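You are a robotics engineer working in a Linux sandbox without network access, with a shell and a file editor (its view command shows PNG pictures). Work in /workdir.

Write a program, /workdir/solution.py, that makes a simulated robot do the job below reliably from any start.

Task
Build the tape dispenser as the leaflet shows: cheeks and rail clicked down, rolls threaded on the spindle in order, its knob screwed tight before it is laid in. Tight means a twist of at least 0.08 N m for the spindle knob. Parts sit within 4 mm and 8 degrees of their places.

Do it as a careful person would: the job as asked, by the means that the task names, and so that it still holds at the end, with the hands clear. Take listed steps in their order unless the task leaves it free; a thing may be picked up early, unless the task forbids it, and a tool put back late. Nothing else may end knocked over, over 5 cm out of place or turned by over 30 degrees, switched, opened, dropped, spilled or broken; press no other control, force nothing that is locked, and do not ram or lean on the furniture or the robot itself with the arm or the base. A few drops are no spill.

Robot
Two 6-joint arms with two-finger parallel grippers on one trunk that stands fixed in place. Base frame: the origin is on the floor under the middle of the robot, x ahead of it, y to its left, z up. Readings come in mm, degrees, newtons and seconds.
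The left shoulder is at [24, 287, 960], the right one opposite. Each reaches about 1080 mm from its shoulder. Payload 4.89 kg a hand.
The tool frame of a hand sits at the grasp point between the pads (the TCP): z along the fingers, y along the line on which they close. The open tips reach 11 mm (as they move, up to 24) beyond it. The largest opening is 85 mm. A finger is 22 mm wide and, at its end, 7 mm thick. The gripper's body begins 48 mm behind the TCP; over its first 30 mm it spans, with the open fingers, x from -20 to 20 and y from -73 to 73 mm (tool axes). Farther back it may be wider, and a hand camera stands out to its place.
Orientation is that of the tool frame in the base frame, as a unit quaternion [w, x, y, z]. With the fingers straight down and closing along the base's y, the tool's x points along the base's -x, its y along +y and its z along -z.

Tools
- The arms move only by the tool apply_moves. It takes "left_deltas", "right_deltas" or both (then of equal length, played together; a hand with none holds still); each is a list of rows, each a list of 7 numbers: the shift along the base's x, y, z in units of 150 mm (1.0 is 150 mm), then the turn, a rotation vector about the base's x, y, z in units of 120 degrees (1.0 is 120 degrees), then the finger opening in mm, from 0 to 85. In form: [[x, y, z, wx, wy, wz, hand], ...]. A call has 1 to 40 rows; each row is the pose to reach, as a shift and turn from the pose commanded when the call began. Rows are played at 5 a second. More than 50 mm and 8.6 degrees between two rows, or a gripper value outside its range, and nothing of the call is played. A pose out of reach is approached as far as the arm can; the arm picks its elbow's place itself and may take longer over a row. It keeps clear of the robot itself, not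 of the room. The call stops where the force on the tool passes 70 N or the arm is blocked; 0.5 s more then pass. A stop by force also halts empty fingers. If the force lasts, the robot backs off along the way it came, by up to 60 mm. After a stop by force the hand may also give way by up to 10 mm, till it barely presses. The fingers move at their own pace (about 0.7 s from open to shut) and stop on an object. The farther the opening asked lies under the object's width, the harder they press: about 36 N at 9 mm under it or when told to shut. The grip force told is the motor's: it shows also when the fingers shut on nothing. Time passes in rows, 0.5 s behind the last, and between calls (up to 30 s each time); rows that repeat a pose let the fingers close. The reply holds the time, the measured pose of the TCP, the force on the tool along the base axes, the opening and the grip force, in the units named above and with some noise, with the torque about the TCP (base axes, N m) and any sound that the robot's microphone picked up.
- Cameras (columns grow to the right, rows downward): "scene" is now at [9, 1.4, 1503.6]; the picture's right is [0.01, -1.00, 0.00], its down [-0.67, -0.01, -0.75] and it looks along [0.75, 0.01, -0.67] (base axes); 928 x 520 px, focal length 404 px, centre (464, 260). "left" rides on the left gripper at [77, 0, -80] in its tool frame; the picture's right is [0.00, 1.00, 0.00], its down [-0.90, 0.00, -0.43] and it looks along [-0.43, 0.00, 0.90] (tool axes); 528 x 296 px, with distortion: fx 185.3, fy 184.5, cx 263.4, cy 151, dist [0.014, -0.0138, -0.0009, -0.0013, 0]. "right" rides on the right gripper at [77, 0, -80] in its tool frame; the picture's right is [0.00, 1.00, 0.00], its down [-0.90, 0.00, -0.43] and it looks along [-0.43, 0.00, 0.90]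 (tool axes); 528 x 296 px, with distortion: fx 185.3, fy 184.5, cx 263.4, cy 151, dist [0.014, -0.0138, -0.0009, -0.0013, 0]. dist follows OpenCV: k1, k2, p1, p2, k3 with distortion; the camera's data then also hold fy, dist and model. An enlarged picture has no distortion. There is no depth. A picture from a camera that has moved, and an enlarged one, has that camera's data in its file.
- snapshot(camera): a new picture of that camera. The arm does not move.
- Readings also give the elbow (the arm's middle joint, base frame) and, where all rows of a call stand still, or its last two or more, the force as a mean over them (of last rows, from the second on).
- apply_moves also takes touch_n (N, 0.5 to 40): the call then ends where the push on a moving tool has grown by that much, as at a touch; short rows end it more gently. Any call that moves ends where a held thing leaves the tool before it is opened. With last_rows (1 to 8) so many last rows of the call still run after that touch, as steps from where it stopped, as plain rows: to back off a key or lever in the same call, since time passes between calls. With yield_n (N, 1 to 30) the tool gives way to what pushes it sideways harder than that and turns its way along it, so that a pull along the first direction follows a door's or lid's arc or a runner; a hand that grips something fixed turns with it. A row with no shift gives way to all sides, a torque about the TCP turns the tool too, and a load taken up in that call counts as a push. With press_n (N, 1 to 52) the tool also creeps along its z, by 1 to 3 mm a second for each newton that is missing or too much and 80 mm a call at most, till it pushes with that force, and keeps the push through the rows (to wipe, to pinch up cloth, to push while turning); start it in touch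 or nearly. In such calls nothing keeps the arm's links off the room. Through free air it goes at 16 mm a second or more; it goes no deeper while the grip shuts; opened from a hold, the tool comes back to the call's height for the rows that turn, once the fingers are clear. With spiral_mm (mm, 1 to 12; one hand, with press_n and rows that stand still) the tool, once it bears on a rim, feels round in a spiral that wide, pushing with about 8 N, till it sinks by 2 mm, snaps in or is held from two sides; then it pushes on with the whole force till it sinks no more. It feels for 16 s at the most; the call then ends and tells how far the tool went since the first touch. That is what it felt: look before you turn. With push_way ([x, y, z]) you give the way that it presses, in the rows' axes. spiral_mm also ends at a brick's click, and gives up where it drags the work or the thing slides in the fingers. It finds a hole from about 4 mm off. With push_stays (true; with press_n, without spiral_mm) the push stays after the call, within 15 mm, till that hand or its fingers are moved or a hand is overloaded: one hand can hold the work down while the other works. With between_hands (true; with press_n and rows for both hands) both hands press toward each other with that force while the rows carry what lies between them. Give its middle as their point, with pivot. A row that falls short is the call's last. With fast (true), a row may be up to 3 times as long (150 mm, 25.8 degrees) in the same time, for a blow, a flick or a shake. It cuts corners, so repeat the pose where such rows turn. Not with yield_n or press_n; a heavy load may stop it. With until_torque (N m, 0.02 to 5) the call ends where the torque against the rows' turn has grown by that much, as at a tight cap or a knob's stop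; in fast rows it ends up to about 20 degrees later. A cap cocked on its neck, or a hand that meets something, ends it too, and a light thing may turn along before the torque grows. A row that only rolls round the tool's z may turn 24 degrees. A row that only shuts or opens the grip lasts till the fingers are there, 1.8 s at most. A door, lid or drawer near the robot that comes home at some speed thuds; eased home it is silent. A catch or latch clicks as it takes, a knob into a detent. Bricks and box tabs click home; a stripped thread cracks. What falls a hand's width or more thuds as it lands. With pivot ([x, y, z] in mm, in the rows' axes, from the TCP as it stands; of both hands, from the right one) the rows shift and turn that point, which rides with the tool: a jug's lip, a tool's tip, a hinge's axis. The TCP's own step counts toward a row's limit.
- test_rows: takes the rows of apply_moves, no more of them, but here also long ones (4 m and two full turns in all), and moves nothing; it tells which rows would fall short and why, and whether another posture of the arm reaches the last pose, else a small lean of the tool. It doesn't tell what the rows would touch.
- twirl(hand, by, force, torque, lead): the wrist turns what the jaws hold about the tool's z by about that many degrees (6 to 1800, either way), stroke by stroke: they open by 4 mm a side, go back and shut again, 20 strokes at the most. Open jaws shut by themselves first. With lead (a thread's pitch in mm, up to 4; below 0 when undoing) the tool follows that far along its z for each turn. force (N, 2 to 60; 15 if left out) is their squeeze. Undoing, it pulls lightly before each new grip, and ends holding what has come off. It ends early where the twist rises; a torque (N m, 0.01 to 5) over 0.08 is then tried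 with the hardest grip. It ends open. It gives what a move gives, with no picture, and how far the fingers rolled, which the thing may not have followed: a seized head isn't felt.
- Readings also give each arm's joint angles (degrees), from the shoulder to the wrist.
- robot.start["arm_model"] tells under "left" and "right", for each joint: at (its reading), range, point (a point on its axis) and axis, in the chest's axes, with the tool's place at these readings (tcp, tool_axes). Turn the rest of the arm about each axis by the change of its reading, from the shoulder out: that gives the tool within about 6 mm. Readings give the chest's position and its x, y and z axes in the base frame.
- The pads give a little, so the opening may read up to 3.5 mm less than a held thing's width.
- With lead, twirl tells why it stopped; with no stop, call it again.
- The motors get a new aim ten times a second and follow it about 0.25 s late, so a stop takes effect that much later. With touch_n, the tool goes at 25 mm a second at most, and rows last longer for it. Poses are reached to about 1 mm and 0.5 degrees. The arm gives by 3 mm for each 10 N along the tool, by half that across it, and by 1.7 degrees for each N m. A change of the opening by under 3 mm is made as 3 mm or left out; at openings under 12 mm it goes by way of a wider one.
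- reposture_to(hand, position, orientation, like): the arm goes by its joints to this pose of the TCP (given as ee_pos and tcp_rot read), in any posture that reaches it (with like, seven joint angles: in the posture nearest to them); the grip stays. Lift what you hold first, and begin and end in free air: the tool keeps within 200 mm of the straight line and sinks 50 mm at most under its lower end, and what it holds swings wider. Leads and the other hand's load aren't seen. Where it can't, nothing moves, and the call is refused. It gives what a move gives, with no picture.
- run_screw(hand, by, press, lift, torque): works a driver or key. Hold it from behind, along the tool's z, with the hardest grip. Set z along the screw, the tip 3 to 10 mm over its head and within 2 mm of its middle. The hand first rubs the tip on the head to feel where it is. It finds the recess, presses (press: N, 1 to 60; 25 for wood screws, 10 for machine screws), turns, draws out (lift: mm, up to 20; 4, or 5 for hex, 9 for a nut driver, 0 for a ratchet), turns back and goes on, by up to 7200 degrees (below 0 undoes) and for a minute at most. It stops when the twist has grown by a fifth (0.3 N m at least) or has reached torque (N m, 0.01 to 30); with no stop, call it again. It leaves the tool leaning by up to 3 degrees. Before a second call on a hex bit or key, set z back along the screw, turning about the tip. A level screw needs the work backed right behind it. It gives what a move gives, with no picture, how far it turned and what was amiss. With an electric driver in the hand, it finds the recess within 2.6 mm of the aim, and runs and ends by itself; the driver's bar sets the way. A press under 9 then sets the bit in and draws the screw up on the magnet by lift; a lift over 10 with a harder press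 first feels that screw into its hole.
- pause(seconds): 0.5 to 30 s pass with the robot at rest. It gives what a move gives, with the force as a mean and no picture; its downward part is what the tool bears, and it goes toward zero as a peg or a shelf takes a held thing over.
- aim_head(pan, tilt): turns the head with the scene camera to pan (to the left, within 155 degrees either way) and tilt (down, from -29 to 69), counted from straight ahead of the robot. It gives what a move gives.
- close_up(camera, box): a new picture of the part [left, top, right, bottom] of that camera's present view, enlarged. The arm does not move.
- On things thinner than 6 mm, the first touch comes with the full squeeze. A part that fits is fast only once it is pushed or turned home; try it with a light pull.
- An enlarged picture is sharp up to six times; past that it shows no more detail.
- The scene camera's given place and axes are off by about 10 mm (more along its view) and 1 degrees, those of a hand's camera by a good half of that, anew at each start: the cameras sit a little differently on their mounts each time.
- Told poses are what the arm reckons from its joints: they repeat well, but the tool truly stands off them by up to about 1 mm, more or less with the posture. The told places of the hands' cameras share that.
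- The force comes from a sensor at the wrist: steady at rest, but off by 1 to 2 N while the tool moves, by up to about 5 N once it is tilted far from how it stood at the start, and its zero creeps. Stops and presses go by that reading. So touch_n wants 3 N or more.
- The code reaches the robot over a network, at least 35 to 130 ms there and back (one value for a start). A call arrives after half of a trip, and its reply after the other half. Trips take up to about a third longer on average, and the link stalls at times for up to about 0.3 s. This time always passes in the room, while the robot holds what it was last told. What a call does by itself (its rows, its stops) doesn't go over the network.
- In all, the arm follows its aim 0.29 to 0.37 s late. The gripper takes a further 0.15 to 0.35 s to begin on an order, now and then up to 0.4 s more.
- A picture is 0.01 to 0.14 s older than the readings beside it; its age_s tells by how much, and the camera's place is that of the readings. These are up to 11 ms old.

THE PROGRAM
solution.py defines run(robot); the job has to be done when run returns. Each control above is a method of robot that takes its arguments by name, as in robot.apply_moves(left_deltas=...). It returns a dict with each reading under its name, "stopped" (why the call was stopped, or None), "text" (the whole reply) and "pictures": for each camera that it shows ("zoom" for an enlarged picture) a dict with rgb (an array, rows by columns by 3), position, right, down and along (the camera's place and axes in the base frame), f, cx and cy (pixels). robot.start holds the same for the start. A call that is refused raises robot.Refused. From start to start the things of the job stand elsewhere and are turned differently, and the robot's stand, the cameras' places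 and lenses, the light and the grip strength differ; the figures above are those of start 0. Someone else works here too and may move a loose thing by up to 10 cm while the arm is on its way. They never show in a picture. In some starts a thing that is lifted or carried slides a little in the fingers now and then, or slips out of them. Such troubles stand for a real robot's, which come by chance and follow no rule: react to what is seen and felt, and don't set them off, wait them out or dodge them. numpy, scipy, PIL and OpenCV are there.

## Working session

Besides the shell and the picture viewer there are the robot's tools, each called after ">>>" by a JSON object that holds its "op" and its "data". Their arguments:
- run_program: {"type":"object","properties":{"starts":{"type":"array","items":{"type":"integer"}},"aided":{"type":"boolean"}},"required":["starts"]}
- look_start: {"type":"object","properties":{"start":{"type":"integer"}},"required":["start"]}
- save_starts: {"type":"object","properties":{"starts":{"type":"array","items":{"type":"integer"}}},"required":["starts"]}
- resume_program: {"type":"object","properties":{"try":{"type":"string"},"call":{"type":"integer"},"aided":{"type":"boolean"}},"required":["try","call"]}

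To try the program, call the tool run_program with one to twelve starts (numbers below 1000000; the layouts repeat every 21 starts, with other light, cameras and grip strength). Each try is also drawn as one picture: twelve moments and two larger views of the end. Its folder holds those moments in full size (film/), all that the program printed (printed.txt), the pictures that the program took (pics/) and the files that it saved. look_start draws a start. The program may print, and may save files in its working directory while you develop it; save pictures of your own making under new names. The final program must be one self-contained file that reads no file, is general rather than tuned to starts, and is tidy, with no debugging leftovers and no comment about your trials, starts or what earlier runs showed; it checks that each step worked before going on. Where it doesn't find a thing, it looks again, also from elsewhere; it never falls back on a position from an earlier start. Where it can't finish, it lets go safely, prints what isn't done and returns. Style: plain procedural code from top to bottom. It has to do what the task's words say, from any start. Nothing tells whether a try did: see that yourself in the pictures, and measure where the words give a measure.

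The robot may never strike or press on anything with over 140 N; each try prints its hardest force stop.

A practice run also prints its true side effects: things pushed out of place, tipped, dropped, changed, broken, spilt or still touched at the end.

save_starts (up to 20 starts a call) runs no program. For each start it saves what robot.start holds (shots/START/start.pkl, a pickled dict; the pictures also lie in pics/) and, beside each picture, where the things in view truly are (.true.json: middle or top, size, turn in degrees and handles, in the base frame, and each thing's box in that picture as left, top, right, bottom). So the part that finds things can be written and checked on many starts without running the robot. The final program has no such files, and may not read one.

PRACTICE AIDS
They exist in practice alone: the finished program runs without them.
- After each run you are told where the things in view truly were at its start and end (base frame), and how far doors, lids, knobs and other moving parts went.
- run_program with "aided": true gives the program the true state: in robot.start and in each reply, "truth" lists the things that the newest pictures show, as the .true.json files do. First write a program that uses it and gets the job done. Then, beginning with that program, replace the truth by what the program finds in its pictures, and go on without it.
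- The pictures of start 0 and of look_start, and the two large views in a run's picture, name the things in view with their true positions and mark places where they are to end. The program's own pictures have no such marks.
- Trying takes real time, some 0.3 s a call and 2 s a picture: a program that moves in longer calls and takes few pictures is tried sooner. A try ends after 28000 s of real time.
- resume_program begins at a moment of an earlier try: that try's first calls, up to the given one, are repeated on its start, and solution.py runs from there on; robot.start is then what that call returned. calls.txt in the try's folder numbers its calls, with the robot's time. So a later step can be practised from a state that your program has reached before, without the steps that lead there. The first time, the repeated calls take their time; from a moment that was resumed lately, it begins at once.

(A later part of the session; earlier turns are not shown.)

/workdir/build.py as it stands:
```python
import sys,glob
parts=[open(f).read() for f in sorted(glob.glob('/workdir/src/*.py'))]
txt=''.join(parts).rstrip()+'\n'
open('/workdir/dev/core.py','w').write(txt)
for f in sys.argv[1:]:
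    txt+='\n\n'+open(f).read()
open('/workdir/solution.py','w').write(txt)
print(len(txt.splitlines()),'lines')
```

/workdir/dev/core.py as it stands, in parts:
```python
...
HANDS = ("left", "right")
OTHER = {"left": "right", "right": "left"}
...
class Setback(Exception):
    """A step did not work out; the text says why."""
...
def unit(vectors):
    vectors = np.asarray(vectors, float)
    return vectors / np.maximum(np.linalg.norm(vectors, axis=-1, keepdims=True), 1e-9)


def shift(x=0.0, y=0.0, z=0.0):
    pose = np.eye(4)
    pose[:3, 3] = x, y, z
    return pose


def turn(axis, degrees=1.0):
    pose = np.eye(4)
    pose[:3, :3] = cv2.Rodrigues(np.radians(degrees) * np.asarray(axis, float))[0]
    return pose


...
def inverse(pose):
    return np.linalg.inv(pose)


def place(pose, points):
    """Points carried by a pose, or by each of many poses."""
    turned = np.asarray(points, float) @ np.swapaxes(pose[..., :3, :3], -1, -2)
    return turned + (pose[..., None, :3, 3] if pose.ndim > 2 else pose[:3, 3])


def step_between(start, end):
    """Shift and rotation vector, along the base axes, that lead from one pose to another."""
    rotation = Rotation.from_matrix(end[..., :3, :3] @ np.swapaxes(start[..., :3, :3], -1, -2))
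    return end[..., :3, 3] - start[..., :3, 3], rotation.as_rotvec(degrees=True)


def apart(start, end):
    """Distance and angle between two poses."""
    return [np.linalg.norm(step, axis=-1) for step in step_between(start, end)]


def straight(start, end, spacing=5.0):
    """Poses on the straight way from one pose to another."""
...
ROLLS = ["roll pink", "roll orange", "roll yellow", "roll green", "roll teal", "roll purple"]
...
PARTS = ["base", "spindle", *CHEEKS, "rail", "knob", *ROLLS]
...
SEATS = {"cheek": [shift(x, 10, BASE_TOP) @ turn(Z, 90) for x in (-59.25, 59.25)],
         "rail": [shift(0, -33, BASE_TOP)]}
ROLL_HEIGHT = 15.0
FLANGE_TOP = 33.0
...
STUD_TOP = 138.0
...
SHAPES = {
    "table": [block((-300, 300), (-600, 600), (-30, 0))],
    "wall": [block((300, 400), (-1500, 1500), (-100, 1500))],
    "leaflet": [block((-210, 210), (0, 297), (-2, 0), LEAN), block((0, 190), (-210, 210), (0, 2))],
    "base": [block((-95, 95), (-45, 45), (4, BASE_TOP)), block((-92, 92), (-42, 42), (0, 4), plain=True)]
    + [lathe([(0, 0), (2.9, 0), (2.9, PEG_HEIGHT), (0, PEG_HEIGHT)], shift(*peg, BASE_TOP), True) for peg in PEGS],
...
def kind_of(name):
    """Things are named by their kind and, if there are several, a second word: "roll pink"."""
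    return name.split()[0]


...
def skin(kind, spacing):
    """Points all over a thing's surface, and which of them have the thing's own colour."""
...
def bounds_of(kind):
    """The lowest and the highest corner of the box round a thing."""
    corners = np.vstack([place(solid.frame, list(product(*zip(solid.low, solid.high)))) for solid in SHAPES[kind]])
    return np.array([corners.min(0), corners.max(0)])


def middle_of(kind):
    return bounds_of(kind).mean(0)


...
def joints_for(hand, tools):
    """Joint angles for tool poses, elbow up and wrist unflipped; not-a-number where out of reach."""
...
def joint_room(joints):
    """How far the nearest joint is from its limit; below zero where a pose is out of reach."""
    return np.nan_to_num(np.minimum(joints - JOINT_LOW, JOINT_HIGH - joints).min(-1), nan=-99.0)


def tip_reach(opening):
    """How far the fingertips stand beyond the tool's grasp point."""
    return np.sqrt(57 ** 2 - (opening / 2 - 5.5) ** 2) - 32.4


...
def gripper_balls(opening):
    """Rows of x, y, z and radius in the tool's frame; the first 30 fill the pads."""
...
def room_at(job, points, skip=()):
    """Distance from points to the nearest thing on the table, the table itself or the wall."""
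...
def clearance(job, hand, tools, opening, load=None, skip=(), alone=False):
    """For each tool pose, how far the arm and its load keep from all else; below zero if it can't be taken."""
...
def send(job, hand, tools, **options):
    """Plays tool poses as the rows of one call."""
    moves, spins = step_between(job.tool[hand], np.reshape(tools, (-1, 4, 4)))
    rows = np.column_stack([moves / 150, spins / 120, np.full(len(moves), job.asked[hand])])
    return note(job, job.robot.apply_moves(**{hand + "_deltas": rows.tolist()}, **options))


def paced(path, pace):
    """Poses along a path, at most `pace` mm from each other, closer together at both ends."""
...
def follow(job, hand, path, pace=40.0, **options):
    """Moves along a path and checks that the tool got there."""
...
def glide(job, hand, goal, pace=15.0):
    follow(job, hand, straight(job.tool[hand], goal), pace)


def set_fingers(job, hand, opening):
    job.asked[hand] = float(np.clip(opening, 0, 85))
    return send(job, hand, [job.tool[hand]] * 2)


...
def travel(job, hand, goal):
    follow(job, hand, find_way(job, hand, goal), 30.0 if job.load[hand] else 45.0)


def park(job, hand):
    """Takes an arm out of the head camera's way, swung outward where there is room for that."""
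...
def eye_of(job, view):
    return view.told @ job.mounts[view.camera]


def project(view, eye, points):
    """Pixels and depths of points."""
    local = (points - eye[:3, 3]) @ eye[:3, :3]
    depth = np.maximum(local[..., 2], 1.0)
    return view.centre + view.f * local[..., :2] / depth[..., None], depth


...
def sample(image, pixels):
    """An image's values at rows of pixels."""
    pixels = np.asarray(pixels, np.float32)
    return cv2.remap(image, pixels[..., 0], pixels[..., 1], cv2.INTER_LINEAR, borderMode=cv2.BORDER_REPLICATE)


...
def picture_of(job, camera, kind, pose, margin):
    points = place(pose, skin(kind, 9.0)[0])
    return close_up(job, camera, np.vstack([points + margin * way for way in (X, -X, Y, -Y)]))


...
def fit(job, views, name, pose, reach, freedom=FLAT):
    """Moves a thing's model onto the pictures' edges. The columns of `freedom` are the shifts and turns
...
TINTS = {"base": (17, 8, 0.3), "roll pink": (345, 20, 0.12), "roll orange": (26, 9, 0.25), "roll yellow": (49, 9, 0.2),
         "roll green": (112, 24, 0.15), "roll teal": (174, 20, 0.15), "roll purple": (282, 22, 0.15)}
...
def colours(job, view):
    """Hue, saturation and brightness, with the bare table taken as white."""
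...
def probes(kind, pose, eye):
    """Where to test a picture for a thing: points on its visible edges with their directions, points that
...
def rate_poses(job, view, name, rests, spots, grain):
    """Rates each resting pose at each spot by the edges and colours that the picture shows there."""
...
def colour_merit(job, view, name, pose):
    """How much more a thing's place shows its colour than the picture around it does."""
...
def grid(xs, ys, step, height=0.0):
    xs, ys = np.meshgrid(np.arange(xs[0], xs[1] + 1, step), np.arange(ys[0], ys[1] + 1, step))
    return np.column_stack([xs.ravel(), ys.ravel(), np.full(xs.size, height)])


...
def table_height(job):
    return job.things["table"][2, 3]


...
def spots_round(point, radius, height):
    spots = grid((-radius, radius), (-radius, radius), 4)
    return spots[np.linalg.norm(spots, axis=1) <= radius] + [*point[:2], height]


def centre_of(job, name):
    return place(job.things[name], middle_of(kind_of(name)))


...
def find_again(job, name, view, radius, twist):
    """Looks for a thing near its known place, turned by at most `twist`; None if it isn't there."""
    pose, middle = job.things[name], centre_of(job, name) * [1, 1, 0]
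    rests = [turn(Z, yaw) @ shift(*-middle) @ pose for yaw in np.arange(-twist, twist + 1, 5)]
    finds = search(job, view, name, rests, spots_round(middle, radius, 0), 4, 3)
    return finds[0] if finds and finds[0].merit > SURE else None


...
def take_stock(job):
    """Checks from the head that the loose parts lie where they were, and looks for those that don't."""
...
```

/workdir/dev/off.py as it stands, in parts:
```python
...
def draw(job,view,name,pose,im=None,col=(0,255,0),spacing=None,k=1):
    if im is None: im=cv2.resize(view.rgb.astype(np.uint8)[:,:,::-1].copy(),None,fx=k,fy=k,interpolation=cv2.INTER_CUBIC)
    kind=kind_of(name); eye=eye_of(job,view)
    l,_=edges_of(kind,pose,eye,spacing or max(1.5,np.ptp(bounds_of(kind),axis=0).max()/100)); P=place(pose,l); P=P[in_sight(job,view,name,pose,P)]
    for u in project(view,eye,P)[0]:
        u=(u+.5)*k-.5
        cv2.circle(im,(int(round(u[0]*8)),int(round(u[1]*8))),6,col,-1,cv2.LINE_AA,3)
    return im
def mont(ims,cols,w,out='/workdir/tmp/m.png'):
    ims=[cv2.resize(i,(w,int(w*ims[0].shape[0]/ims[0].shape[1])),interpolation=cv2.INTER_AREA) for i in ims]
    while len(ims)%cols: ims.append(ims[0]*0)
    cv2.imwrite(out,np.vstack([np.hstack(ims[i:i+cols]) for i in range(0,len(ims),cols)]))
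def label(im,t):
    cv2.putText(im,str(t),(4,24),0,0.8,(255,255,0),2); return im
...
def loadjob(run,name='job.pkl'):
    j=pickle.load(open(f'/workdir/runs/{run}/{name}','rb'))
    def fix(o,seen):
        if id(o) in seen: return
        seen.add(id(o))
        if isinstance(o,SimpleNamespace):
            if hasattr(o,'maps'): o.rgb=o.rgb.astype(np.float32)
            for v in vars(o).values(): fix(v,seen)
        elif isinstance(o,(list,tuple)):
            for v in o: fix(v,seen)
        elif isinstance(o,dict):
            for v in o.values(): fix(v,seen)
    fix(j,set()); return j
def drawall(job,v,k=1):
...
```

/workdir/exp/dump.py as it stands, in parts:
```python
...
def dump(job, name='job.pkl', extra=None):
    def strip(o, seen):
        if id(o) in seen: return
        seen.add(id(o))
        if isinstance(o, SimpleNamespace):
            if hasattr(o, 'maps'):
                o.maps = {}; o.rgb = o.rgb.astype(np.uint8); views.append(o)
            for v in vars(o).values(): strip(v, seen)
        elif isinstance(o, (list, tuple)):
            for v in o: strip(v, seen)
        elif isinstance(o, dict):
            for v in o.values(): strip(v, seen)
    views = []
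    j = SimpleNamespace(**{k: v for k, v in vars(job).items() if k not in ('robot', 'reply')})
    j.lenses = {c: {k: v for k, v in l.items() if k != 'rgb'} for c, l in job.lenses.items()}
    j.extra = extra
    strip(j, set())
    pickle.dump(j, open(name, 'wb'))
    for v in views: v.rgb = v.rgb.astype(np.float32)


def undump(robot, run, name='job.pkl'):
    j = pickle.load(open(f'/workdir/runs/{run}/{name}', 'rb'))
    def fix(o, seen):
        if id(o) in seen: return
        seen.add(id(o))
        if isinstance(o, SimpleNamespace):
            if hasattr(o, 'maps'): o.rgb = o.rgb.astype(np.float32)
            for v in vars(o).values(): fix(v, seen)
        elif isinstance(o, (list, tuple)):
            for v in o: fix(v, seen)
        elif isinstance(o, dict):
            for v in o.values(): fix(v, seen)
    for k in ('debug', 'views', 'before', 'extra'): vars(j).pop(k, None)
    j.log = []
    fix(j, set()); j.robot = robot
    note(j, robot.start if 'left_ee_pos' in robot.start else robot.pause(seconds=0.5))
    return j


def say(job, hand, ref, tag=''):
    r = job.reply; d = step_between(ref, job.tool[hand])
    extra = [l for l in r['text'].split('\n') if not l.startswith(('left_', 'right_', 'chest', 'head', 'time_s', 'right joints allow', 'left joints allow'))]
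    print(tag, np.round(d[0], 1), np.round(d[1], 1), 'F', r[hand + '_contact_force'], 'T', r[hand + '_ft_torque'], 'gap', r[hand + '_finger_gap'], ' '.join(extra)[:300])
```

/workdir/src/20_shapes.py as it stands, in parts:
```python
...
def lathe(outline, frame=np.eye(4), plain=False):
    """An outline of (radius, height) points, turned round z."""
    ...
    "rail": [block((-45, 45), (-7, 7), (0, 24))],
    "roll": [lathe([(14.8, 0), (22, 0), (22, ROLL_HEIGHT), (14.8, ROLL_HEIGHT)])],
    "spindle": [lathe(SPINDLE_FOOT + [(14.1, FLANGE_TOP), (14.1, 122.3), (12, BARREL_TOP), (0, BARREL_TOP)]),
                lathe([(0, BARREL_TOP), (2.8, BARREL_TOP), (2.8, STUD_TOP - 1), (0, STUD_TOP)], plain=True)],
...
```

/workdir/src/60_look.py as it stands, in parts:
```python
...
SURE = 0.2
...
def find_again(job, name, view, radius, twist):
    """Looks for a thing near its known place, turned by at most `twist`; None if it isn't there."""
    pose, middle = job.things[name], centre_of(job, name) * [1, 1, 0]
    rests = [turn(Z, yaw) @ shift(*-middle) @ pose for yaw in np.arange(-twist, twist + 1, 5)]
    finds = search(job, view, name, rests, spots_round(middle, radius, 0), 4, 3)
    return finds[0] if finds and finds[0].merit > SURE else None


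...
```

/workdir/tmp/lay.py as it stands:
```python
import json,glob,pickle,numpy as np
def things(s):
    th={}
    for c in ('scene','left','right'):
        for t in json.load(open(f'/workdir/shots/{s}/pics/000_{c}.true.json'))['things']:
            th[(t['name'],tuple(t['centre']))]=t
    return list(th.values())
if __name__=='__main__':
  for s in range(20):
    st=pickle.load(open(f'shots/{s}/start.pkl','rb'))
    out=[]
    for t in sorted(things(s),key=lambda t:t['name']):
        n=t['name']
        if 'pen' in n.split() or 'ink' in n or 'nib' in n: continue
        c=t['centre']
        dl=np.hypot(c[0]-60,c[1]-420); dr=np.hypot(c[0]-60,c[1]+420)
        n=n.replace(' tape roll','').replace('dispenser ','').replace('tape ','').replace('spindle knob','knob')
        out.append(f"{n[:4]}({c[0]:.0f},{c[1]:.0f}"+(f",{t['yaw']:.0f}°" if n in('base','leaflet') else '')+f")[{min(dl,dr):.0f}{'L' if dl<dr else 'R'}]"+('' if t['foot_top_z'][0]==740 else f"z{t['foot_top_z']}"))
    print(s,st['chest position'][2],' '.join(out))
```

```bash
cd /workdir
cat > src/70_grasp.py <<'E'
# ---------------------------------------------------------------- choosing grasps

FINGER_PLAY = 18.0
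STAND_OFF = 75.0
SPINS = np.array([turn(Z, yaw) for yaw in range(0, 360, 15)])
ROUND = SPINS[:12, :3, 0]
# lines on which the fingers can close: a point between the pads, the line's direction, the width there
PINCHES = {
    "cheek": [((0, 0, 15), X, 54), ((13, 0, 26), Z, 52), ((-13, 0, 26), Z, 52), ((0, 0, 27), Y, 14)],
    "rail": [((x, 0, 12), way, width) for x in (-33, 0, 33) for way, width in ((Z, 24), (Y, 14))],
    "roll": [((0, 0, ROLL_HEIGHT / 2), way, 44) for way in ROUND],
    "knob": [((0, 0, 27), way, 36) for way in ROUND],
    "spindle": [((0, 0, z), way, 28) for way in ROUND for z in (70, 105)],
    "rolls": [((0, 0, FLANGE_TOP + 3 * ROLL_HEIGHT), way, 44) for way in ROUND],
}


def pinch(point, approach, closing, width, tilt, depth, across=0.0):
    """A grasp that comes along `approach`, tilted about the closing line, with a point `depth` behind the tips."""
    frame = shift(*point)
    frame[:3, :3] = np.column_stack([np.cross(closing, approach), closing, approach])
    return SimpleNamespace(hold=frame @ turn(Y, tilt) @ shift(-across, 0, depth - tip_reach(width)),
                           width=width, tilt=tilt)


def grasps_from_above(job, pose, pinches, tilts):
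    """Grasps, in a thing's frame, that close level and keep the fingertips just off the table."""
    down, grasps = -pose[2, :3], []
    for (point, way, width), sign, tilt in product(pinches, (1, -1), tilts):
        if abs(way @ down) < 0.13:
            rise = place(pose, point)[2] - table_height(job)
            across = -tilt / 7.5 if rise < 18 else 0.0
            spare = rise - 1.5 - (11 - abs(across)) * abs(np.sin(np.radians(tilt)))
            depth = np.clip(spare / max(np.cos(np.radians(tilt)), 0.1), 3, 10)
            grasps.append(pinch(point, unit(down - (down @ way) * way), sign * way, width, tilt, depth, across))
    return grasps


def supposing(job, **changes):
    """The job as it would be with some of its entries changed."""
    return SimpleNamespace(**{key: {**value, **changes[key]} if key in changes else value
                              for key, value in vars(job).items()})


def backed(tools, distance):
    return tools @ shift(z=-distance)


def raised(poses, height):
    return shift(z=height) @ poses


def ease(job, hand, tools, width, lift, near):
    """How well an arm can come to each tool pose and go from it, along the fingers and straight up: below zero
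    not at all, then up to 1 with more room and less stretch. The things named in `near` need only be missed."""
    ways = np.stack([tools, backed(tools, 25), backed(tools, 50), raised(tools, lift / 2), raised(tools, lift)], 1)
    rating = np.minimum(joint_room(joints_for(hand, ways)).reshape(len(ways), -1).min(1) / 20, 1)
    for skip, least, plenty in ((near, 4, 16), ((), 0.5, 1.5)):
        good = rating > 0
        if good.any():
            clear = clearance(job, hand, ways[good], min(width + FINGER_PLAY, 85), None, skip, True)
            rating[good] = np.minimum(rating[good], (clear.reshape(good.sum(), -1).min(1) - least) / (plenty - least))
    return rating


def rate_grasps(job, hand, pose, grasps, lift, near):
    ratings = np.full(len(grasps), -1.0)
    for width in {grasp.width for grasp in grasps}:
        which = [index for index, grasp in enumerate(grasps) if grasp.width == width]
        ratings[which] = ease(job, hand, pose @ np.array([grasps[index].hold for index in which]), width, lift, near)
    return ratings


def plan_carry(job, name, grasps, goals, lift, host, hands=HANDS):
    """Ways to carry a thing to one of some goal poses with one grasp, the best first."""
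    plans, pose = [], job.things[name]
    gone = SimpleNamespace(**dict(vars(job), things={key: at for key, at in job.things.items() if key != name}))
    for hand in hands:
        picking, tried = rate_grasps(job, hand, pose, grasps, 30, (name, "table")), set()
        for index in np.argsort(-picking)[:np.sum(picking > 0)]:
            grasp = grasps[index]
            sort = (grasp.tilt, grasp.width, round(grasp.hold[2, 3]))
            if sort not in tried:
                tried.add(sort)
                placing = ease(gone, hand, goals @ grasp.hold, grasp.width, lift, (host, "table"))
                joints = joints_for(hand, goals @ grasp.hold) - joints_for(hand, pose @ grasp.hold)
                worth = np.minimum(placing, picking[index]) - np.nan_to_num(np.abs(joints).sum(1)) / 2500
                plans += [SimpleNamespace(hand=hand, grasp=grasp, goal=goal, worth=value - abs(grasp.tilt) / 600)
                          for goal, value in zip(goals[placing > 0], worth[placing > 0])]
    return sorted(plans, key=lambda plan: -plan.worth)


# ---------------------------------------------------------------- taking things and letting them go

def open_for(job, hand, width):
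    if abs(job.asked[hand] - min(width + FINGER_PLAY, 85)) > 1:
        set_fingers(job, hand, width + FINGER_PLAY)


def stand_off(job, hand, tool):
    """The farthest pose behind a grasp that the arm can take, from where its camera sees the thing."""
    poses = np.array([backed(tool, distance) for distance in np.arange(STAND_OFF, 49, -12.5)])
    free = clearance(job, hand, poses, job.opening[hand]) > 4
    return poses[free.argmax() if free.any() else -1]


def move_in(job, hand, tool):
    """Brings open fingers to a grasp along their own direction, and stops at a touch."""
    entry = backed(tool, min(45, apart(job.tool[hand], tool)[0]))
    follow(job, hand, np.concatenate([straight(job.tool[hand], entry), straight(entry, tool)]), 8, touch_n=7)


def close_on(job, hand, name, grasp, pose):
    """Shuts the fingers on a thing that they straddle."""
    grip = inverse(job.tool[hand]) @ pose
    set_fingers(job, hand, grasp.width - 14)
    gap = job.opening[hand]
    if abs(gap - grasp.width) > 5:
        open_for(job, hand, grasp.width)
        raise Setback(f"the fingers closed to {gap:.0f} mm at the {name}")
    job.load[hand] = SimpleNamespace(name=name, grip=shift(y=-grip[1, 3] + inverse(grasp.hold)[1, 3]) @ grip,
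                                     width=grasp.width)


def look_again(job, hand, name):
    """Finds a thing anew with a hand's camera, and returns how far it is from where it was thought to be."""
    view = picture_of(job, hand, kind_of(name), job.things[name], 20)
    found = find_again(job, name, view, 12, 5 * (kind_of(name) in ("base", "cheek", "rail")))
    job.log.append((name, [view], job.things[name], found.pose if found else job.things[name], dict(SHAPES)))
    if found is None:
        raise Setback(f"the {name} is not where it was")
    before = centre_of(job, name)
    job.things[name] = found.pose
    print("look", name, np.round(centre_of(job, name) - before, 1)[:2], round(found.merit, 2))
    return np.linalg.norm(centre_of(job, name) - before)


def grip(job, hand, name, grasp):
    """Takes hold of a thing on the table, looking at it on the way and again between the fingers."""
    open_for(job, hand, grasp.width)
    travel(job, hand, stand_off(job, hand, job.things[name] @ grasp.hold))
    look_again(job, hand, name)
    move_in(job, hand, job.things[name] @ grasp.hold)
    if look_again(job, hand, name) > 2:
        move_in(job, hand, job.things[name] @ grasp.hold)
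    close_on(job, hand, name, grasp, job.things[name])
    del job.things[name]


def take(job, hand, name, grasp):
    grip(job, hand, name, grasp)
    glide(job, hand, raised(job.tool[hand], 25), 10)


def held_pose(job, hand):
    return job.tool[hand] @ job.load[hand].grip


def tool_for(job, hand, pose):
    """The tool pose that brings a hand's load to a pose."""
    return pose @ inverse(job.load[hand].grip)


def look_at_load(job, hand):
    """Finds how a held thing sits between the pads: it can slide there and turn about the closing line."""
    load, pose, tool = job.load[hand], held_pose(job, hand), job.tool[hand]
    freedom = np.zeros((6, 4))
    freedom[:3, :3], freedom[3:, 3] = tool[:3, :3], tool[:3, 1]
    view = picture_of(job, hand, kind_of(load.name), pose, 10)
    found = fit(job, [view], load.name, pose, 6, freedom)
    job.log.append((load.name, [view], pose, found.pose, dict(SHAPES)))
    middle = shift(*middle_of(kind_of(load.name)))
    print("in hand", load.name, round(found.support, 2),
          np.round(step_between(load.grip @ middle, inverse(tool) @ found.pose @ middle), 1).tolist())
    load.grip = inverse(tool) @ found.pose


def let_go(job, hand):
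    """Opens the fingers, draws them back and returns the pose in which the thing was left."""
    pose, width = held_pose(job, hand), job.load[hand].width
    job.load[hand] = None
    open_for(job, hand, width)
    glide(job, hand, backed(job.tool[hand], 50), 12)
    return pose


def force_on(job, hand):
    return np.array(job.reply[hand + "_contact_force"])


def lower(job, hand, goal, beyond, touch):
    """Lowers the load straight to a pose, or a little beyond, till it touches. Returns how high above it stays."""
    way = straight(job.tool[hand], raised(tool_for(job, hand, goal), -beyond))
    poses = paced(way, 4.5)
    for batch in np.array_split(poses, len(poses) // 39 + 1):
        if send(job, hand, [*batch, batch[-1]], touch_n=touch)["stopped"]:
            break
    return held_pose(job, hand)[2, 3] - goal[2, 3]


# ---------------------------------------------------------------- handing over

def grippers_apart(first, second):
    """The gap between two open grippers at their grasps of one thing, the second also on its way there."""
    own, other = [gripper_balls(round(grasp.width + FINGER_PLAY)) for grasp in (first, second)]
    coming = np.array([backed(second.hold, distance) for distance in (0, 20, 45)])
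    gaps = cdist(place(first.hold, own[:, :3]), place(coming, other[:, :3]).reshape(-1, 3))
    return (gaps - own[:, 3:] - np.tile(other[:, 3], 3)).min()


def meeting_place(job, name, giver, first, second):
    """A pose of a thing, low over the table, at which both hands can hold it; None if there is none."""
    taker, kind = OTHER[giver], kind_of(name)
    across = unit(first.hold[:3, 2] - second.hold[:3, 2]) * (1 if giver == "right" else -1)
    up = -unit(first.hold[:3, 2] + second.hold[:3, 2])
    level = np.eye(4)
    level[:3, :3] = np.cross(across, up), across, up
    turns = np.array([turn(Z, yaw) @ turn(Y, pitch) @ turn(X, roll) @ level @ shift(*-middle_of(kind))
                      for yaw, pitch, roll in product(range(-60, 61, 20), (0, -25), (0, -20, 20))])
    table = job.things["table"]
    spots = place(table, np.vstack([grid((-220, 0), (-520, 520), 55, height) for height in (60, 95, 140, 190)]))
    spots = spots[(np.abs(spots[:, 1]) < 260) & (room_at(job, spots) > 55)]
    poses = np.tile(turns, (len(spots), 1, 1))
    poses[:, :3, 3] += np.repeat(spots, len(turns), 0)
    room = np.min([joint_room(joints_for(hand, backed(poses @ grasp.hold, distance)))
                   for hand, grasp in ((giver, first), (taker, second)) for distance in (0, STAND_OFF)], 0)
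    below = room_at(job, spots * [1, 1, 0] + table[2, 3] * Z, ("table",))
    worth = np.minimum(room, 20) + np.repeat(np.minimum(below, 60) / 5 - (spots[:, 2] - table[2, 3]) / 8, len(turns))
    order = np.argsort(-np.where(room > 3, worth, -np.inf))[:np.sum(room > 3)]
    for batch in np.array_split(order[:1800], 30):
        for hand, grasp in ((giver, first), (taker, second)):
            for distance in (0, STAND_OFF):
                tools = backed(poses[batch] @ grasp.hold, distance)
                batch = batch[clearance(job, hand, tools, grasp.width + FINGER_PLAY, None, (name,), True) > 20]
        for pose in poses[batch[:8]]:
            waiting = supposing(job, tool={giver: pose @ first.hold}, opening={giver: first.width})
            tools = np.array([backed(pose @ second.hold, distance) for distance in (0, STAND_OFF)])
            if clearance(waiting, taker, tools, second.width + FINGER_PLAY, None, (name,)).min() > 3:
                return pose
    return None


def hand_over(job, giver, grasp, meeting):
    taker, name = OTHER[giver], job.load[giver].name
    open_for(job, taker, grasp.width)
    travel(job, giver, tool_for(job, giver, meeting))
    travel(job, taker, stand_off(job, taker, meeting @ grasp.hold))
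    look_at_load(job, giver)
    move_in(job, taker, held_pose(job, giver) @ grasp.hold)
    close_on(job, taker, name, grasp, held_pose(job, giver))
    let_go(job, giver)
    park(job, giver)
E
cat > src/80_steps.py <<'E'
# ---------------------------------------------------------------- the steps of the leaflet

def attach(job, host, name, seat):
    """A part that is in its place counts as a piece of its host from then on."""
    SHAPES[host] = SHAPES[host] + [SimpleNamespace(**dict(vars(solid), frame=seat @ solid.frame, plain=host == "base"))
                                   for solid in SHAPES[kind_of(name)]]
    skin.cache_clear()
    bounds_of.cache_clear()
    job.loose.remove(name)
    job.things.pop(name, None)


def top_grasps(kind):
    """Grasps of a cheek or the rail by its faces, from above when it stands."""
    points = {"cheek": [(0, 0, 27)], "rail": [(x, 0, 15) for x in (-24, -12, 0, 12, 24)]}[kind]
    return [pinch(point, -Z, sign * Y, 14, tilt, 9) for point, sign, tilt in product(points, (1, -1), range(-45, 46, 15))]


def plan_mounting(job, name, seat):
    """Chooses who picks a cheek or the rail up, where the other hand takes it over, and which way round it sits."""
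    pose, kind, plans = job.things[name], kind_of(name), []
    firsts, seconds = grasps_from_above(job, pose, PINCHES[kind], range(-45, 46, 15)), top_grasps(kind)
    gaps = np.array([[grippers_apart(first, second) for second in seconds] for first in firsts])
    for giver, way in product(HANDS, (seat, seat @ turn(Z, 180))):
        picking = rate_grasps(job, giver, pose, firsts, 30, (name, "table"))
        placing = rate_grasps(job, OTHER[giver], job.things["base"] @ way, seconds, 30, (name, "base"))
        for (i, first), (j, second) in product(enumerate(firsts), enumerate(seconds)):
            worst = min(picking[i], placing[j], (gaps[i, j] - 3) / 5)
            if worst > 0:
                worth = worst - abs(first.tilt) / 400 - abs(second.tilt) / 150 - abs(second.hold[0, 3]) / 100
                plans.append(SimpleNamespace(worth=worth, giver=giver, first=first, second=second, seat=way))
    for plan in sorted(plans, key=lambda plan: -plan.worth)[:12]:
        plan.meeting = meeting_place(job, name, plan.giver, plan.first, plan.second)
        if plan.meeting is not None:
            return plan
    return None


def hover_over(job, hand, host, seat, height):
    """Holds the load over its seat on a host, after a close look at both."""
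    travel(job, hand, tool_for(job, hand, raised(job.things[host] @ seat, height)))
    look_at_load(job, hand)
    look_again(job, hand, host)
    glide(job, hand, tool_for(job, hand, raised(job.things[host] @ seat, height)), 8)
    return job.things[host] @ seat


def mount(job, name, seat):
    plan = plan_mounting(job, name, seat)
    hand = OTHER[plan.giver]
    take(job, plan.giver, name, plan.first)
    hand_over(job, plan.giver, plan.second, plan.meeting)
    goal = hover_over(job, hand, "base", plan.seat, 24)
    print("touch", round(lower(job, hand, goal, 0, 4), 1))
    send(job, hand, [job.tool[hand]] * 5, press_n=20, spiral_mm=4, push_way=[0, 0, -1])
    say(job, hand, tool_for(job, hand, goal), "spiral")
    print(list(job.reply)[-8:])
    send(job, hand, [raised(job.tool[hand], 3)] * 4)
    say(job, hand, tool_for(job, hand, goal), "pull")
    send(job, hand, [raised(job.tool[hand], -3)] * 2)
    let_go(job, hand)
    attach(job, "base", name, plan.seat)
    park(job, hand)


def thread_roll(job, name):
    seat = shift(z=FLANGE_TOP + ROLL_HEIGHT * ROLLS.index(name))
    lift = STUD_TOP + 10 - seat[2, 3]
    grasps = grasps_from_above(job, job.things[name], PINCHES["roll"], (-45, -30, -15, 0, 15, 30, 38, 45, 52))
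    plan = plan_carry(job, name, grasps, job.things["spindle"] @ seat @ SPINS, lift, "spindle")[0]
    hand, way = plan.hand, inverse(job.things["spindle"]) @ plan.goal
    print(name, hand, plan.grasp.tilt, round(plan.worth, 2))
    take(job, hand, name, plan.grasp)
    goal = hover_over(job, hand, "spindle", way, lift)
    print("touch", round(lower(job, hand, goal, 3, 4), 1))
    say(job, hand, tool_for(job, hand, goal), "down")
    let_go(job, hand)
    attach(job, "spindle", name, seat)
    TINTS["spindle"] = (0, 180, 0.15)
    park(job, hand)
E
python - <<'E'
p='/workdir/exp/dump.py'; s=open(p).read()
s=s.replace("    j.extra = extra\n","    j.extra = extra; j.shapes = dict(SHAPES); j.tints = dict(TINTS)\n")
s=s.replace("    j.log = []\n","    j.log = []; SHAPES.update(vars(j).pop('shapes', {})); TINTS.update(vars(j).pop('tints', {})); vars(j).setdefault('loose', list(PARTS))\n")
open(p,'w').write(s)
p='/workdir/dev/off.py'; s=open(p).read()
s=s.replace("    fix(j,set()); return j","    vars(j).setdefault('loose',list(PARTS)); vars(j).setdefault('log',[]); SHAPES.update(getattr(j,'shapes',{})); TINTS.update(getattr(j,'tints',{})); skin.cache_clear(); bounds_of.cache_clear()\n    fix(j,set()); return j")
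open(p,'w').write(s)
E
cat > exp/e5.py <<'E'
def run(robot):
    job = undump(robot, '017_start19')
    try:
        job.things['rail'] = job.things['rail']
        p = job.things['rail']
        if (-p[:3, 2]) @ (job.head[:3, 3] - p[:3, 3]) < 0:
            job.things['rail'] = p @ shift(0, 0, 24) @ turn(Y, 180)
        steps = [(mount, 'cheek two', SEATS['cheek'][1]), (mount, 'cheek one', SEATS['cheek'][0]), (mount, 'rail', SEATS['rail'][0])] + [(thread_roll, n) for n in ROLLS]
        for k, (f, *a) in enumerate(steps):
            for i in range(2):
                try:
                    f(job, *a); break
                except Setback as e:
                    print('SETBACK', e)
                    if any(job.load.values()): raise
                    take_stock(job)
            else: raise Setback('twice')
            log = job.log; job.log = []; dump(job, f's{k}.pkl'); job.log = log
            print('== step', k, 'done at', job.reply['time_s'])
    finally:
        dump(job)
E
python build.py exp/dump.py exp/e5.py
```

```text
1490 lines
```

>>> {"op": "resume_program", "data": {"try": "017_start19", "call": 27}}

```text
start 19: the program crashed; ended at 406 s after 99 calls; force stops 0; side effects: none; picture: runs/021_start19/film.png
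truly, at the start (base frame, mm): dispenser base middle [767.0, 10.0, 755.0], turned 36.0 degrees; tape spindle middle [628.0, -70.0, 809.0], turned 3.0 degrees; pink tape roll middle [524.0, -115.0, 747.0], turned -48.0 degrees; orange tape roll middle [404.0, -76.0, 747.0], turned -125.0 degrees; yellow tape roll middle [567.0, -225.0, 747.0], turned -136.0 degrees; green tape roll middle [482.0, -19.0, 747.0], turned -139.0 degrees; teal tape roll middle [597.0, 116.0, 747.0], turned -45.0 degrees; purple tape roll middle [622.0, -167.0, 747.0], turned -95.0 degrees; dispenser cheek middle [590.0, 14.0, 747.0], turned -172.0 degrees; dispenser cheek middle [669.0, 193.0, 747.0], turned 142.0 degrees; tape rail middle [678.0, 88.0, 747.0], turned 66.0 degrees; spindle knob middle [560.0, -30.0, 756.0], turned 54.0 degrees; red pen barrel middle [852.0, 279.0, 805.0], turned 135.0 degrees; green ink cartridge middle [817.0, 315.0, 775.0], turned 135.0 degrees; blue pen barrel middle [887.0, 315.0, 805.0], turned 135.0 degrees; red ink cartridge middle [852.0, 350.0, 775.0], turned 135.0 degrees
truly, at the end (base frame, mm): dispenser base middle [750.0, 15.0, 755.0], turned 39.0 degrees; tape spindle middle [628.0, -70.0, 809.0], turned 3.0 degrees; pink tape roll middle [524.0, -115.0, 747.0], turned -48.0 degrees; orange tape roll middle [404.0, -76.0, 747.0], turned -125.0 degrees; yellow tape roll middle [567.0, -225.0, 747.0], turned -136.0 degrees; green tape roll middle [482.0, -19.0, 747.0], turned -139.0 degrees; teal tape roll middle [597.0, 116.0, 747.0], turned -45.0 degrees; purple tape roll middle [622.0, -167.0, 747.0], turned -95.0 degrees; dispenser cheek middle [699.0, -15.0, 788.0], turned -141.0 degrees; dispenser cheek middle [789.0, 60.0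, 788.0], turned -140.0 degrees; tape rail middle [771.0, -11.0, 774.0], turned 39.0 degrees; spindle knob middle [560.0, -30.0, 756.0], turned 54.0 degrees
3.   2.7] [-0.6  0.   1.7] F [-3.6, -7.4, 9.3] T [-0.33, 0.03, 0.21] gap 14.0 the right tool went since the first touch: [-8.3, 2.9, -0.2]
['right_joint angles', 'right_elbow', "right joints allow a turn about the tool's z of", 'the right tool went since the first touch', 'chest position', 'chest axes', 'head pan, tilt', 'pictures']
pull [-8.2  3.9  2.9] [-0.5 -0.   1.7] F [-1.8, -5.9, 4.0] T [-0.18, -0.06, 0.13] gap 14.0 
== step 0 done at 214.3
look cheek one [0.7 0.4] 0.5
look cheek one [-0.2  0. ] 0.58
in hand cheek one 0.54 [[0.2, 0.5, 0.2], [-0.0, 2.5, 0.0]]
in hand cheek one 0.62 [[-1.7, 0.3, -0.3], [0.0, 0.3, -0.0]]
look base [-5.4  1.8] 0.37
touch 2.9
spiral [-2.5 -3.5  2.7] [ 0.2 -0.9  0.9] F [0.0, 0.4, 2.1] T [0.0, -0.02, 0.0] gap 14.0 the right tool went since the first touch: [-2.7, -3.0, 0.1] stopped in row 5 (right hand): it sank and bears again, or is held from two sides; the commanded pose is now the measured one
['right_elbow', "right joints allow a turn about the tool's z of", 'the right tool went since the first touch', 'chest position', 'chest axes', 'head pan, tilt', 'stopped in row 5 (right hand)', 'pictures']
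pull [-2.3 -3.2  5. ] [ 0.2 -0.9  0.9] F [0.2, 0.6, -0.7] T [-0.07, 0.04, -0.02] gap 14.0 
== step 1 done at 279.5
look rail [-0.  -1.2] 0.39
look rail [-0.4 -0.5] 0.43
in hand rail 0.65 [[-2.4, 0.4, -0.2], [0.0, -0.4, 0.0]]
in hand rail 0.69 [[-3.8, 0.8, 1.1], [-0.0, -0.5, -0.0]]
look base [-2.  -3.2] 0.4
touch 1.7
spiral [-7.4  7.1  1.2] [-0.4 -0.1  0.6] F [-4.0, -6.4, 8.5] T [-0.07, -0.02, 0.02] gap 14.0 the right tool went since the first touch: [-7.9, 6.7, -0.3]
['right_joint angles', 'right_elbow', "right joints allow a turn about the tool's z of", 'the right tool went since the first touch', 'chest position', 'chest axes', 'head pan, tilt', 'pictures']
pull [-7.4  7.1  1.2] [-0.4 -0.1  0.6] F [-2.0, -4.5, 3.0] T [-0.05, -0.06, 0.03] gap 14.0 
== step 2 done at 354.8
roll pink right 30 0.93
SETBACK the roll pink is not where it was
gone base
found base False [752.  15. 739.] 0.39
roll pink right 30 0.93
SETBACK the roll pink is not where it was
Traceback (most recent call last):
  File "solution.py", line 1486, in run
    else: raise Setback('twice')
          ^^^^^^^^^^^^^^^^^^^^^^
<run_path>.Setback: twice
```

```bash
cd /workdir && head -12 runs/021_start19/printed.txt; cat > tmp/v1.py <<'E'
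import sys; sys.path.insert(0,'/workdir/dev')
from off import *
job=loadjob(sys.argv[1]); ims=[]
job.load={h:None for h in HANDS}; job.things={'table':job.things['table']}
sel=eval(sys.argv[2]) if len(sys.argv)>2 else range(len(job.log))
for k in sel:
    name,views,p0,p1,sh=job.log[k]; SHAPES.update(sh); skin.cache_clear(); bounds_of.cache_clear()
    for v in views: ims.append(label(draw(job,v,name,p1,spacing=3),f'{k} {v.camera[0]} {name}'))
mont(ims,int(sys.argv[3]) if len(sys.argv)>3 else 4,400)
E
python tmp/v1.py 021_start19
```

```text
look cheek two [ 0.1 -0.5] 0.65
SETBACK the cheek two is not where it was
gone cheek two
found cheek two False [743. 170. 746.] 0.48
look cheek two [-0.4 -1.3] 0.55
look cheek two [-0.9  0.3] 0.57
in hand cheek two 0.61 [[1.1, -0.3, -1.3], [0.0, -0.3, 0.0]]
in hand cheek two 0.62 [[-1.5, 0.4, -0.1], [0.0, 0.1, -0.0]]
look base [-1.3  0.4] 0.43
touch 3.0
spiral [-8.2  3.   2.7] [-0.6  0.   1.7] F [-3.6, -7.4, 9.3] T [-0.33, 0.03, 0.21] gap 14.0 the right tool went since the first touch: [-8.3, 2.9, -0.2]
['right_joint angles', 'right_elbow', "right joints allow a turn about the tool's z of", 'the right tool went since the first touch', 'chest position', 'chest axes', 'head pan, tilt', 'pictures']
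```

View /workdir/tmp/m.png

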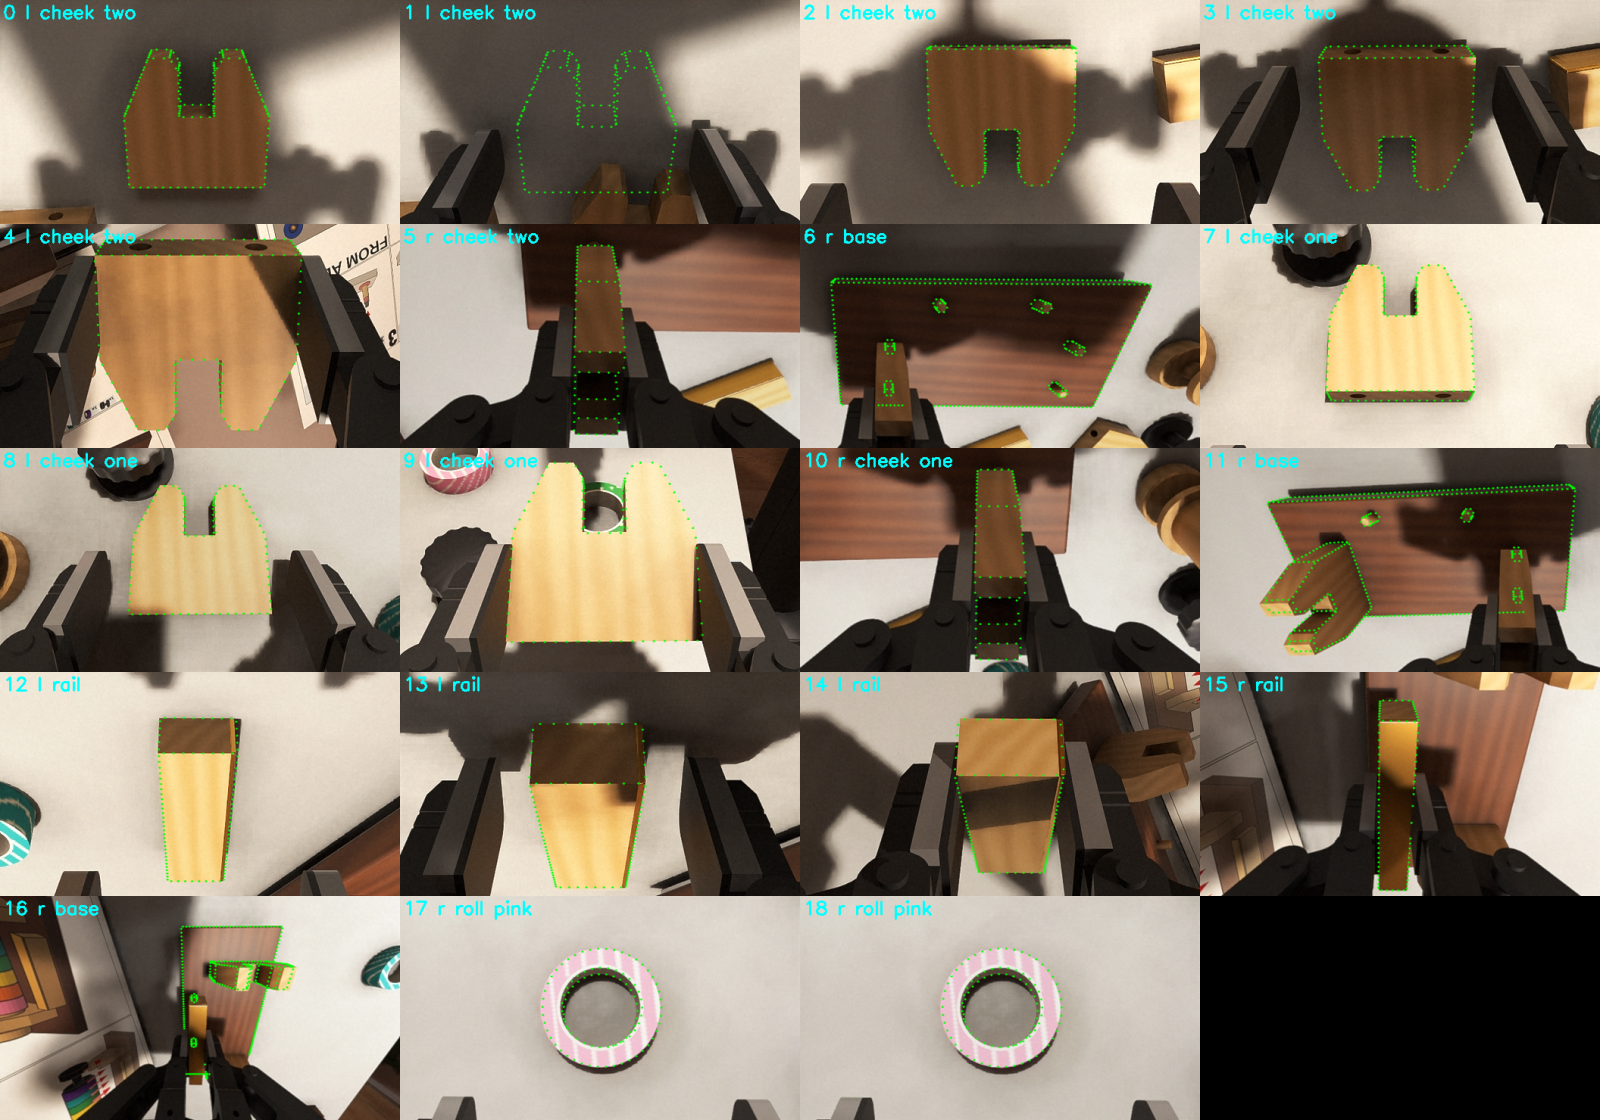

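```bash
cd /workdir && cat > tmp/v2.py <<'E'
import sys; sys.path.insert(0,'/workdir/dev')
from off import *
job=loadjob(sys.argv[1]); job.load={h:None for h in HANDS}; job.things={'table':job.things['table']}
for k in eval(sys.argv[2]):
    name,views,p0,p1,sh=job.log[k]; SHAPES.update(sh); skin.cache_clear(); bounds_of.cache_clear(); v=views[0]
    job.things[name]=p0
    middle=centre_of(job,name)*[1,1,0]
    r=rate_poses(job,v,name,[shift(*-middle)@p0],spots_round(middle,12,0),4)
    f=fit(job,[v],name,p0,6); print(k,name,'rate',round(r.max(),2),'sup',round(f.support,2),'col',round(colour_merit(job,v,name,f.pose),2))
    h,s,b=colours(job,v); P=probes(kind_of(name),f.pose,eye_of(job,v))[2]; u=project(v,eye_of(job,v),P)[0][None]
    print(np.round(np.percentile((sample(h,u)+180)%360-180,[10,30,50,70,90])),np.round(np.percentile(sample(s,u),[10,30,50,70,90]),2))
    del job.things[name]
E
python tmp/v2.py 021_start19 "[1,12,17]"
```

```text
1 cheek two rate 0.01 sup 0.34 col 0.0
[-35.  -4.  17.  25.  42.] [0.03 0.03 0.04 0.04 0.06]
12 rail rate 1.25 sup 0.46 col 0.85
[24. 31. 42. 43. 45.] [0.14 0.27 0.35 0.39 0.46]
17 roll pink rate 0.9 sup 0.6 col 0.26
[-51. -37.  26.  28.  84.] [0.02 0.06 0.13 0.16 0.28]
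```

```bash
cd /workdir && python - <<'E'
p='src/20_shapes.py'; s=open(p).read()
s=s.replace('''    "roll": [lathe([(14.8, 0), (22, 0), (22, ROLL_HEIGHT), (14.8, ROLL_HEIGHT)])],
''','''    "roll": [lathe([(inner, 0), (outer, 0), (outer, ROLL_HEIGHT), (inner, ROLL_HEIGHT)], plain=inner < 15)
             for inner, outer in ((14.8, 16.2), (16.2, 22))],
''')
open(p,'w').write(s)
p='src/60_look.py'; s=open(p).read()
s=s.replace("return finds[0] if finds and finds[0].merit > SURE else None","return finds[0] if finds and finds[0].merit > SURE / 2 and finds[0].support > 0.3 else None")
open(p,'w').write(s)
p='src/80_steps.py'; s=open(p).read()
s=s.replace('''plain=host == "base"))''','''plain=solid.plain or host == "base"))''')
a=s.index('    print("touch", round(lower(job, hand, goal, 0, 4), 1))'); b=s.index("    let_go(job, hand)\n    attach(job, \"base\"")
s=s[:a]+'''    height = lower(job, hand, goal, 1, 4)
    print("touch", round(height, 1))
    if height > 7:
        send(job, hand, [job.tool[hand]] * 5, press_n=20, spiral_mm=4, push_way=[0, 0, -1])
        say(job, hand, tool_for(job, hand, goal), "spiral")
    for force in (8, 12, 16, 20, 24):
        if job.reply.get("heard"):
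            break
        send(job, hand, [job.tool[hand]] * 8, press_n=force, push_way=[0, 0, -1])
        say(job, hand, tool_for(job, hand, goal), f"press {force}")
    for _ in range(3):
        send(job, hand, [raised(job.tool[hand], 0.5 * (force_on(job, hand)[2] + 4))] * 4)
        say(job, hand, tool_for(job, hand, goal), "pull")
    send(job, hand, [raised(job.tool[hand], -2)] * 2)
'''+s[b:]
open(p,'w').write(s)
E
python build.py exp/dump.py exp/e5.py; python tmp/v2.py 021_start19 "[]"
```

```text
1498 lines
```

>>> {"op": "resume_program", "data": {"try": "017_start19", "call": 27}}

```text
start 19: the program crashed; ended at 376 s after 111 calls; force stops 0; side effects: washi roll pink is still touched; picture: runs/022_start19/film.png
truly, at the start (base frame, mm): dispenser base middle [767.0, 10.0, 755.0], turned 36.0 degrees; tape spindle middle [628.0, -70.0, 809.0], turned 3.0 degrees; pink tape roll middle [524.0, -115.0, 747.0], turned -48.0 degrees; orange tape roll middle [404.0, -76.0, 747.0], turned -125.0 degrees; yellow tape roll middle [567.0, -225.0, 747.0], turned -136.0 degrees; green tape roll middle [482.0, -19.0, 747.0], turned -139.0 degrees; teal tape roll middle [597.0, 116.0, 747.0], turned -45.0 degrees; purple tape roll middle [622.0, -167.0, 747.0], turned -95.0 degrees; dispenser cheek middle [590.0, 14.0, 747.0], turned -172.0 degrees; dispenser cheek middle [669.0, 193.0, 747.0], turned 142.0 degrees; tape rail middle [678.0, 88.0, 747.0], turned 66.0 degrees; spindle knob middle [560.0, -30.0, 756.0], turned 54.0 degrees; red pen barrel middle [852.0, 279.0, 805.0], turned 135.0 degrees; green ink cartridge middle [817.0, 315.0, 775.0], turned 135.0 degrees; blue pen barrel middle [887.0, 315.0, 805.0], turned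 135.0 degrees; red ink cartridge middle [852.0, 350.0, 775.0], turned 135.0 degrees
truly, at the end (base frame, mm): dispenser base middle [766.0, 10.0, 755.0], turned 36.0 degrees; tape spindle middle [628.0, -70.0, 809.0], turned 3.0 degrees; pink tape roll middle [627.0, -69.0, 896.0], turned -54.0 degrees; orange tape roll middle [404.0, -76.0, 747.0], turned -125.0 degrees; yellow tape roll middle [567.0, -225.0, 747.0], turned -136.0 degrees; green tape roll middle [482.0, -19.0, 747.0], turned -139.0 degrees; teal tape roll middle [597.0, 116.0, 747.0], turned -45.0 degrees; purple tape roll middle [622.0, -167.0, 747.0], turned -95.0 degrees; dispenser cheek middle [712.0, -17.0, 787.0], turned -144.0 degrees; dispenser cheek middle [808.0, 53.0, 787.0], turned -144.0 degrees; tape rail middle [785.0, -17.0, 773.0], turned 36.0 degrees; spindle knob middle [560.0, -30.0, 756.0], turned 54.0 degrees; leaflet middle [844.0, -194.0, 873.0], turned -135.0 degrees; red pen barrel middle [852.0, 279.0, 805.0], turned 135.0 degrees
0.7], [0.0, 0.2, 0.0]]
look base [0.5 1.1] 0.42
touch 3.1
press 8 [0.2 0.1 2.9] [-0.1  0.1 -0. ] F [-1.7, -0.7, 7.6] T [-0.02, 0.02, -0.03] gap 14.0 
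press 12 [0.3 0.1 2.9] [-0.1  0.1 -0. ] F [-3.1, -1.1, 11.9] T [-0.1, 0.08, -0.05] gap 14.0 
press 16 [-0.   0.2  1.9] [-0.2 -0.1 -0. ] F [-4.6, -2.3, 15.1] T [-0.08, 0.03, -0.02] gap 14.0 heard: snap
pull [0.1 0.2 2.6] [-0.1  0.1 -0. ] F [1.0, 0.4, -3.6] T [-0.06, -0.05, -0.03] gap 14.0 
pull [0.1 0.2 2.7] [-0.2  0.2 -0. ] F [0.7, 0.3, -3.6] T [-0.05, -0.04, -0.02] gap 14.0 
pull [0.1 0.2 2.7] [-0.   0.2 -0.1] F [1.0, 0.4, -3.8] T [-0.06, 0.0, -0.03] gap 14.0 
== step 1 done at 281.2
look rail [-0.1 -1.4] 0.38
look rail [-0.5 -0.2] 0.47
in hand rail 0.71 [[-2.6, 0.2, 1.5], [0.0, -0.5, 0.0]]
in hand rail 0.65 [[-4.8, 0.5, 1.1], [-0.0, -0.4, -0.0]]
look base [ 0.2 -0.5] 0.41
touch 1.7
press 8 [0.4 0.1 1.5] [-0.1 -0.2 -0.2] F [-0.9, -0.2, 7.3] T [-0.03, 0.04, 0.03] gap 14.0 
press 12 [0.4 0.1 1.4] [ 0.1 -0.2 -0.2] F [-0.2, -0.5, 12.7] T [-0.07, 0.06, 0.04] gap 14.0 
press 16 [0.4 0.1 1.4] [ 0.1 -0.2 -0.2] F [-1.6, -1.4, 16.2] T [-0.05, 0.05, 0.05] gap 14.0 
press 20 [0.3 0.1 1.3] [-0.  -0.4 -0.2] F [-2.5, -1.8, 20.0] T [-0.08, 0.06, 0.03] gap 14.0 
press 24 [0.5 0.1 0.1] [-0.1 -0.5 -0.2] F [-3.8, -1.9, 23.9] T [-0.15, 0.1, 0.05] gap 14.0 heard: snap
pull [-0.2 -0.1  0.3] [-0.  -0.4 -0.3] F [0.7, -0.1, -2.8] T [-0.07, -0.15, -0.05] gap 14.0 
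pull [-0.  -0.   0.7] [-0.2 -0.3 -0.2] F [0.3, 1.1, -5.3] T [-0.2, -0.12, 0.0] gap 14.0 
pull [ 0.1 -0.2  0.5] [-0.2 -0.3 -0.2] F [-0.1, -0.2, -4.1] T [-0.07, -0.13, 0.03] gap 14.0 
== step 2 done at 356.4
roll pink right 30 0.93
look roll pink [-0.5 -0. ] 0.15
look roll pink [-0.2 -0.3] 0.2
in hand roll pink 0.39 [[-5.8, -0.6, 4.5], [-0.0, -6.3, -0.0]]
SETBACK the spindle is not where it was
Traceback (most recent call last):
  File "solution.py", line 1489, in run
    f(job, *a); break
    ~^^^^^^^^^
  File "solution.py", line 1420, in thread_roll
    goal = hover_over(job, hand, "spindle", way, lift)
  File "solution.py", line 1382, in hover_over
    look_again(job, hand, host)
    ~~~~~~~~~~^^^^^^^^^^^^^^^^^
  File "solution.py", line 1218, in look_again
    raise Setback(f"the {name} is not where it was")
<run_path>.Setback: the spindle is not where it was
```

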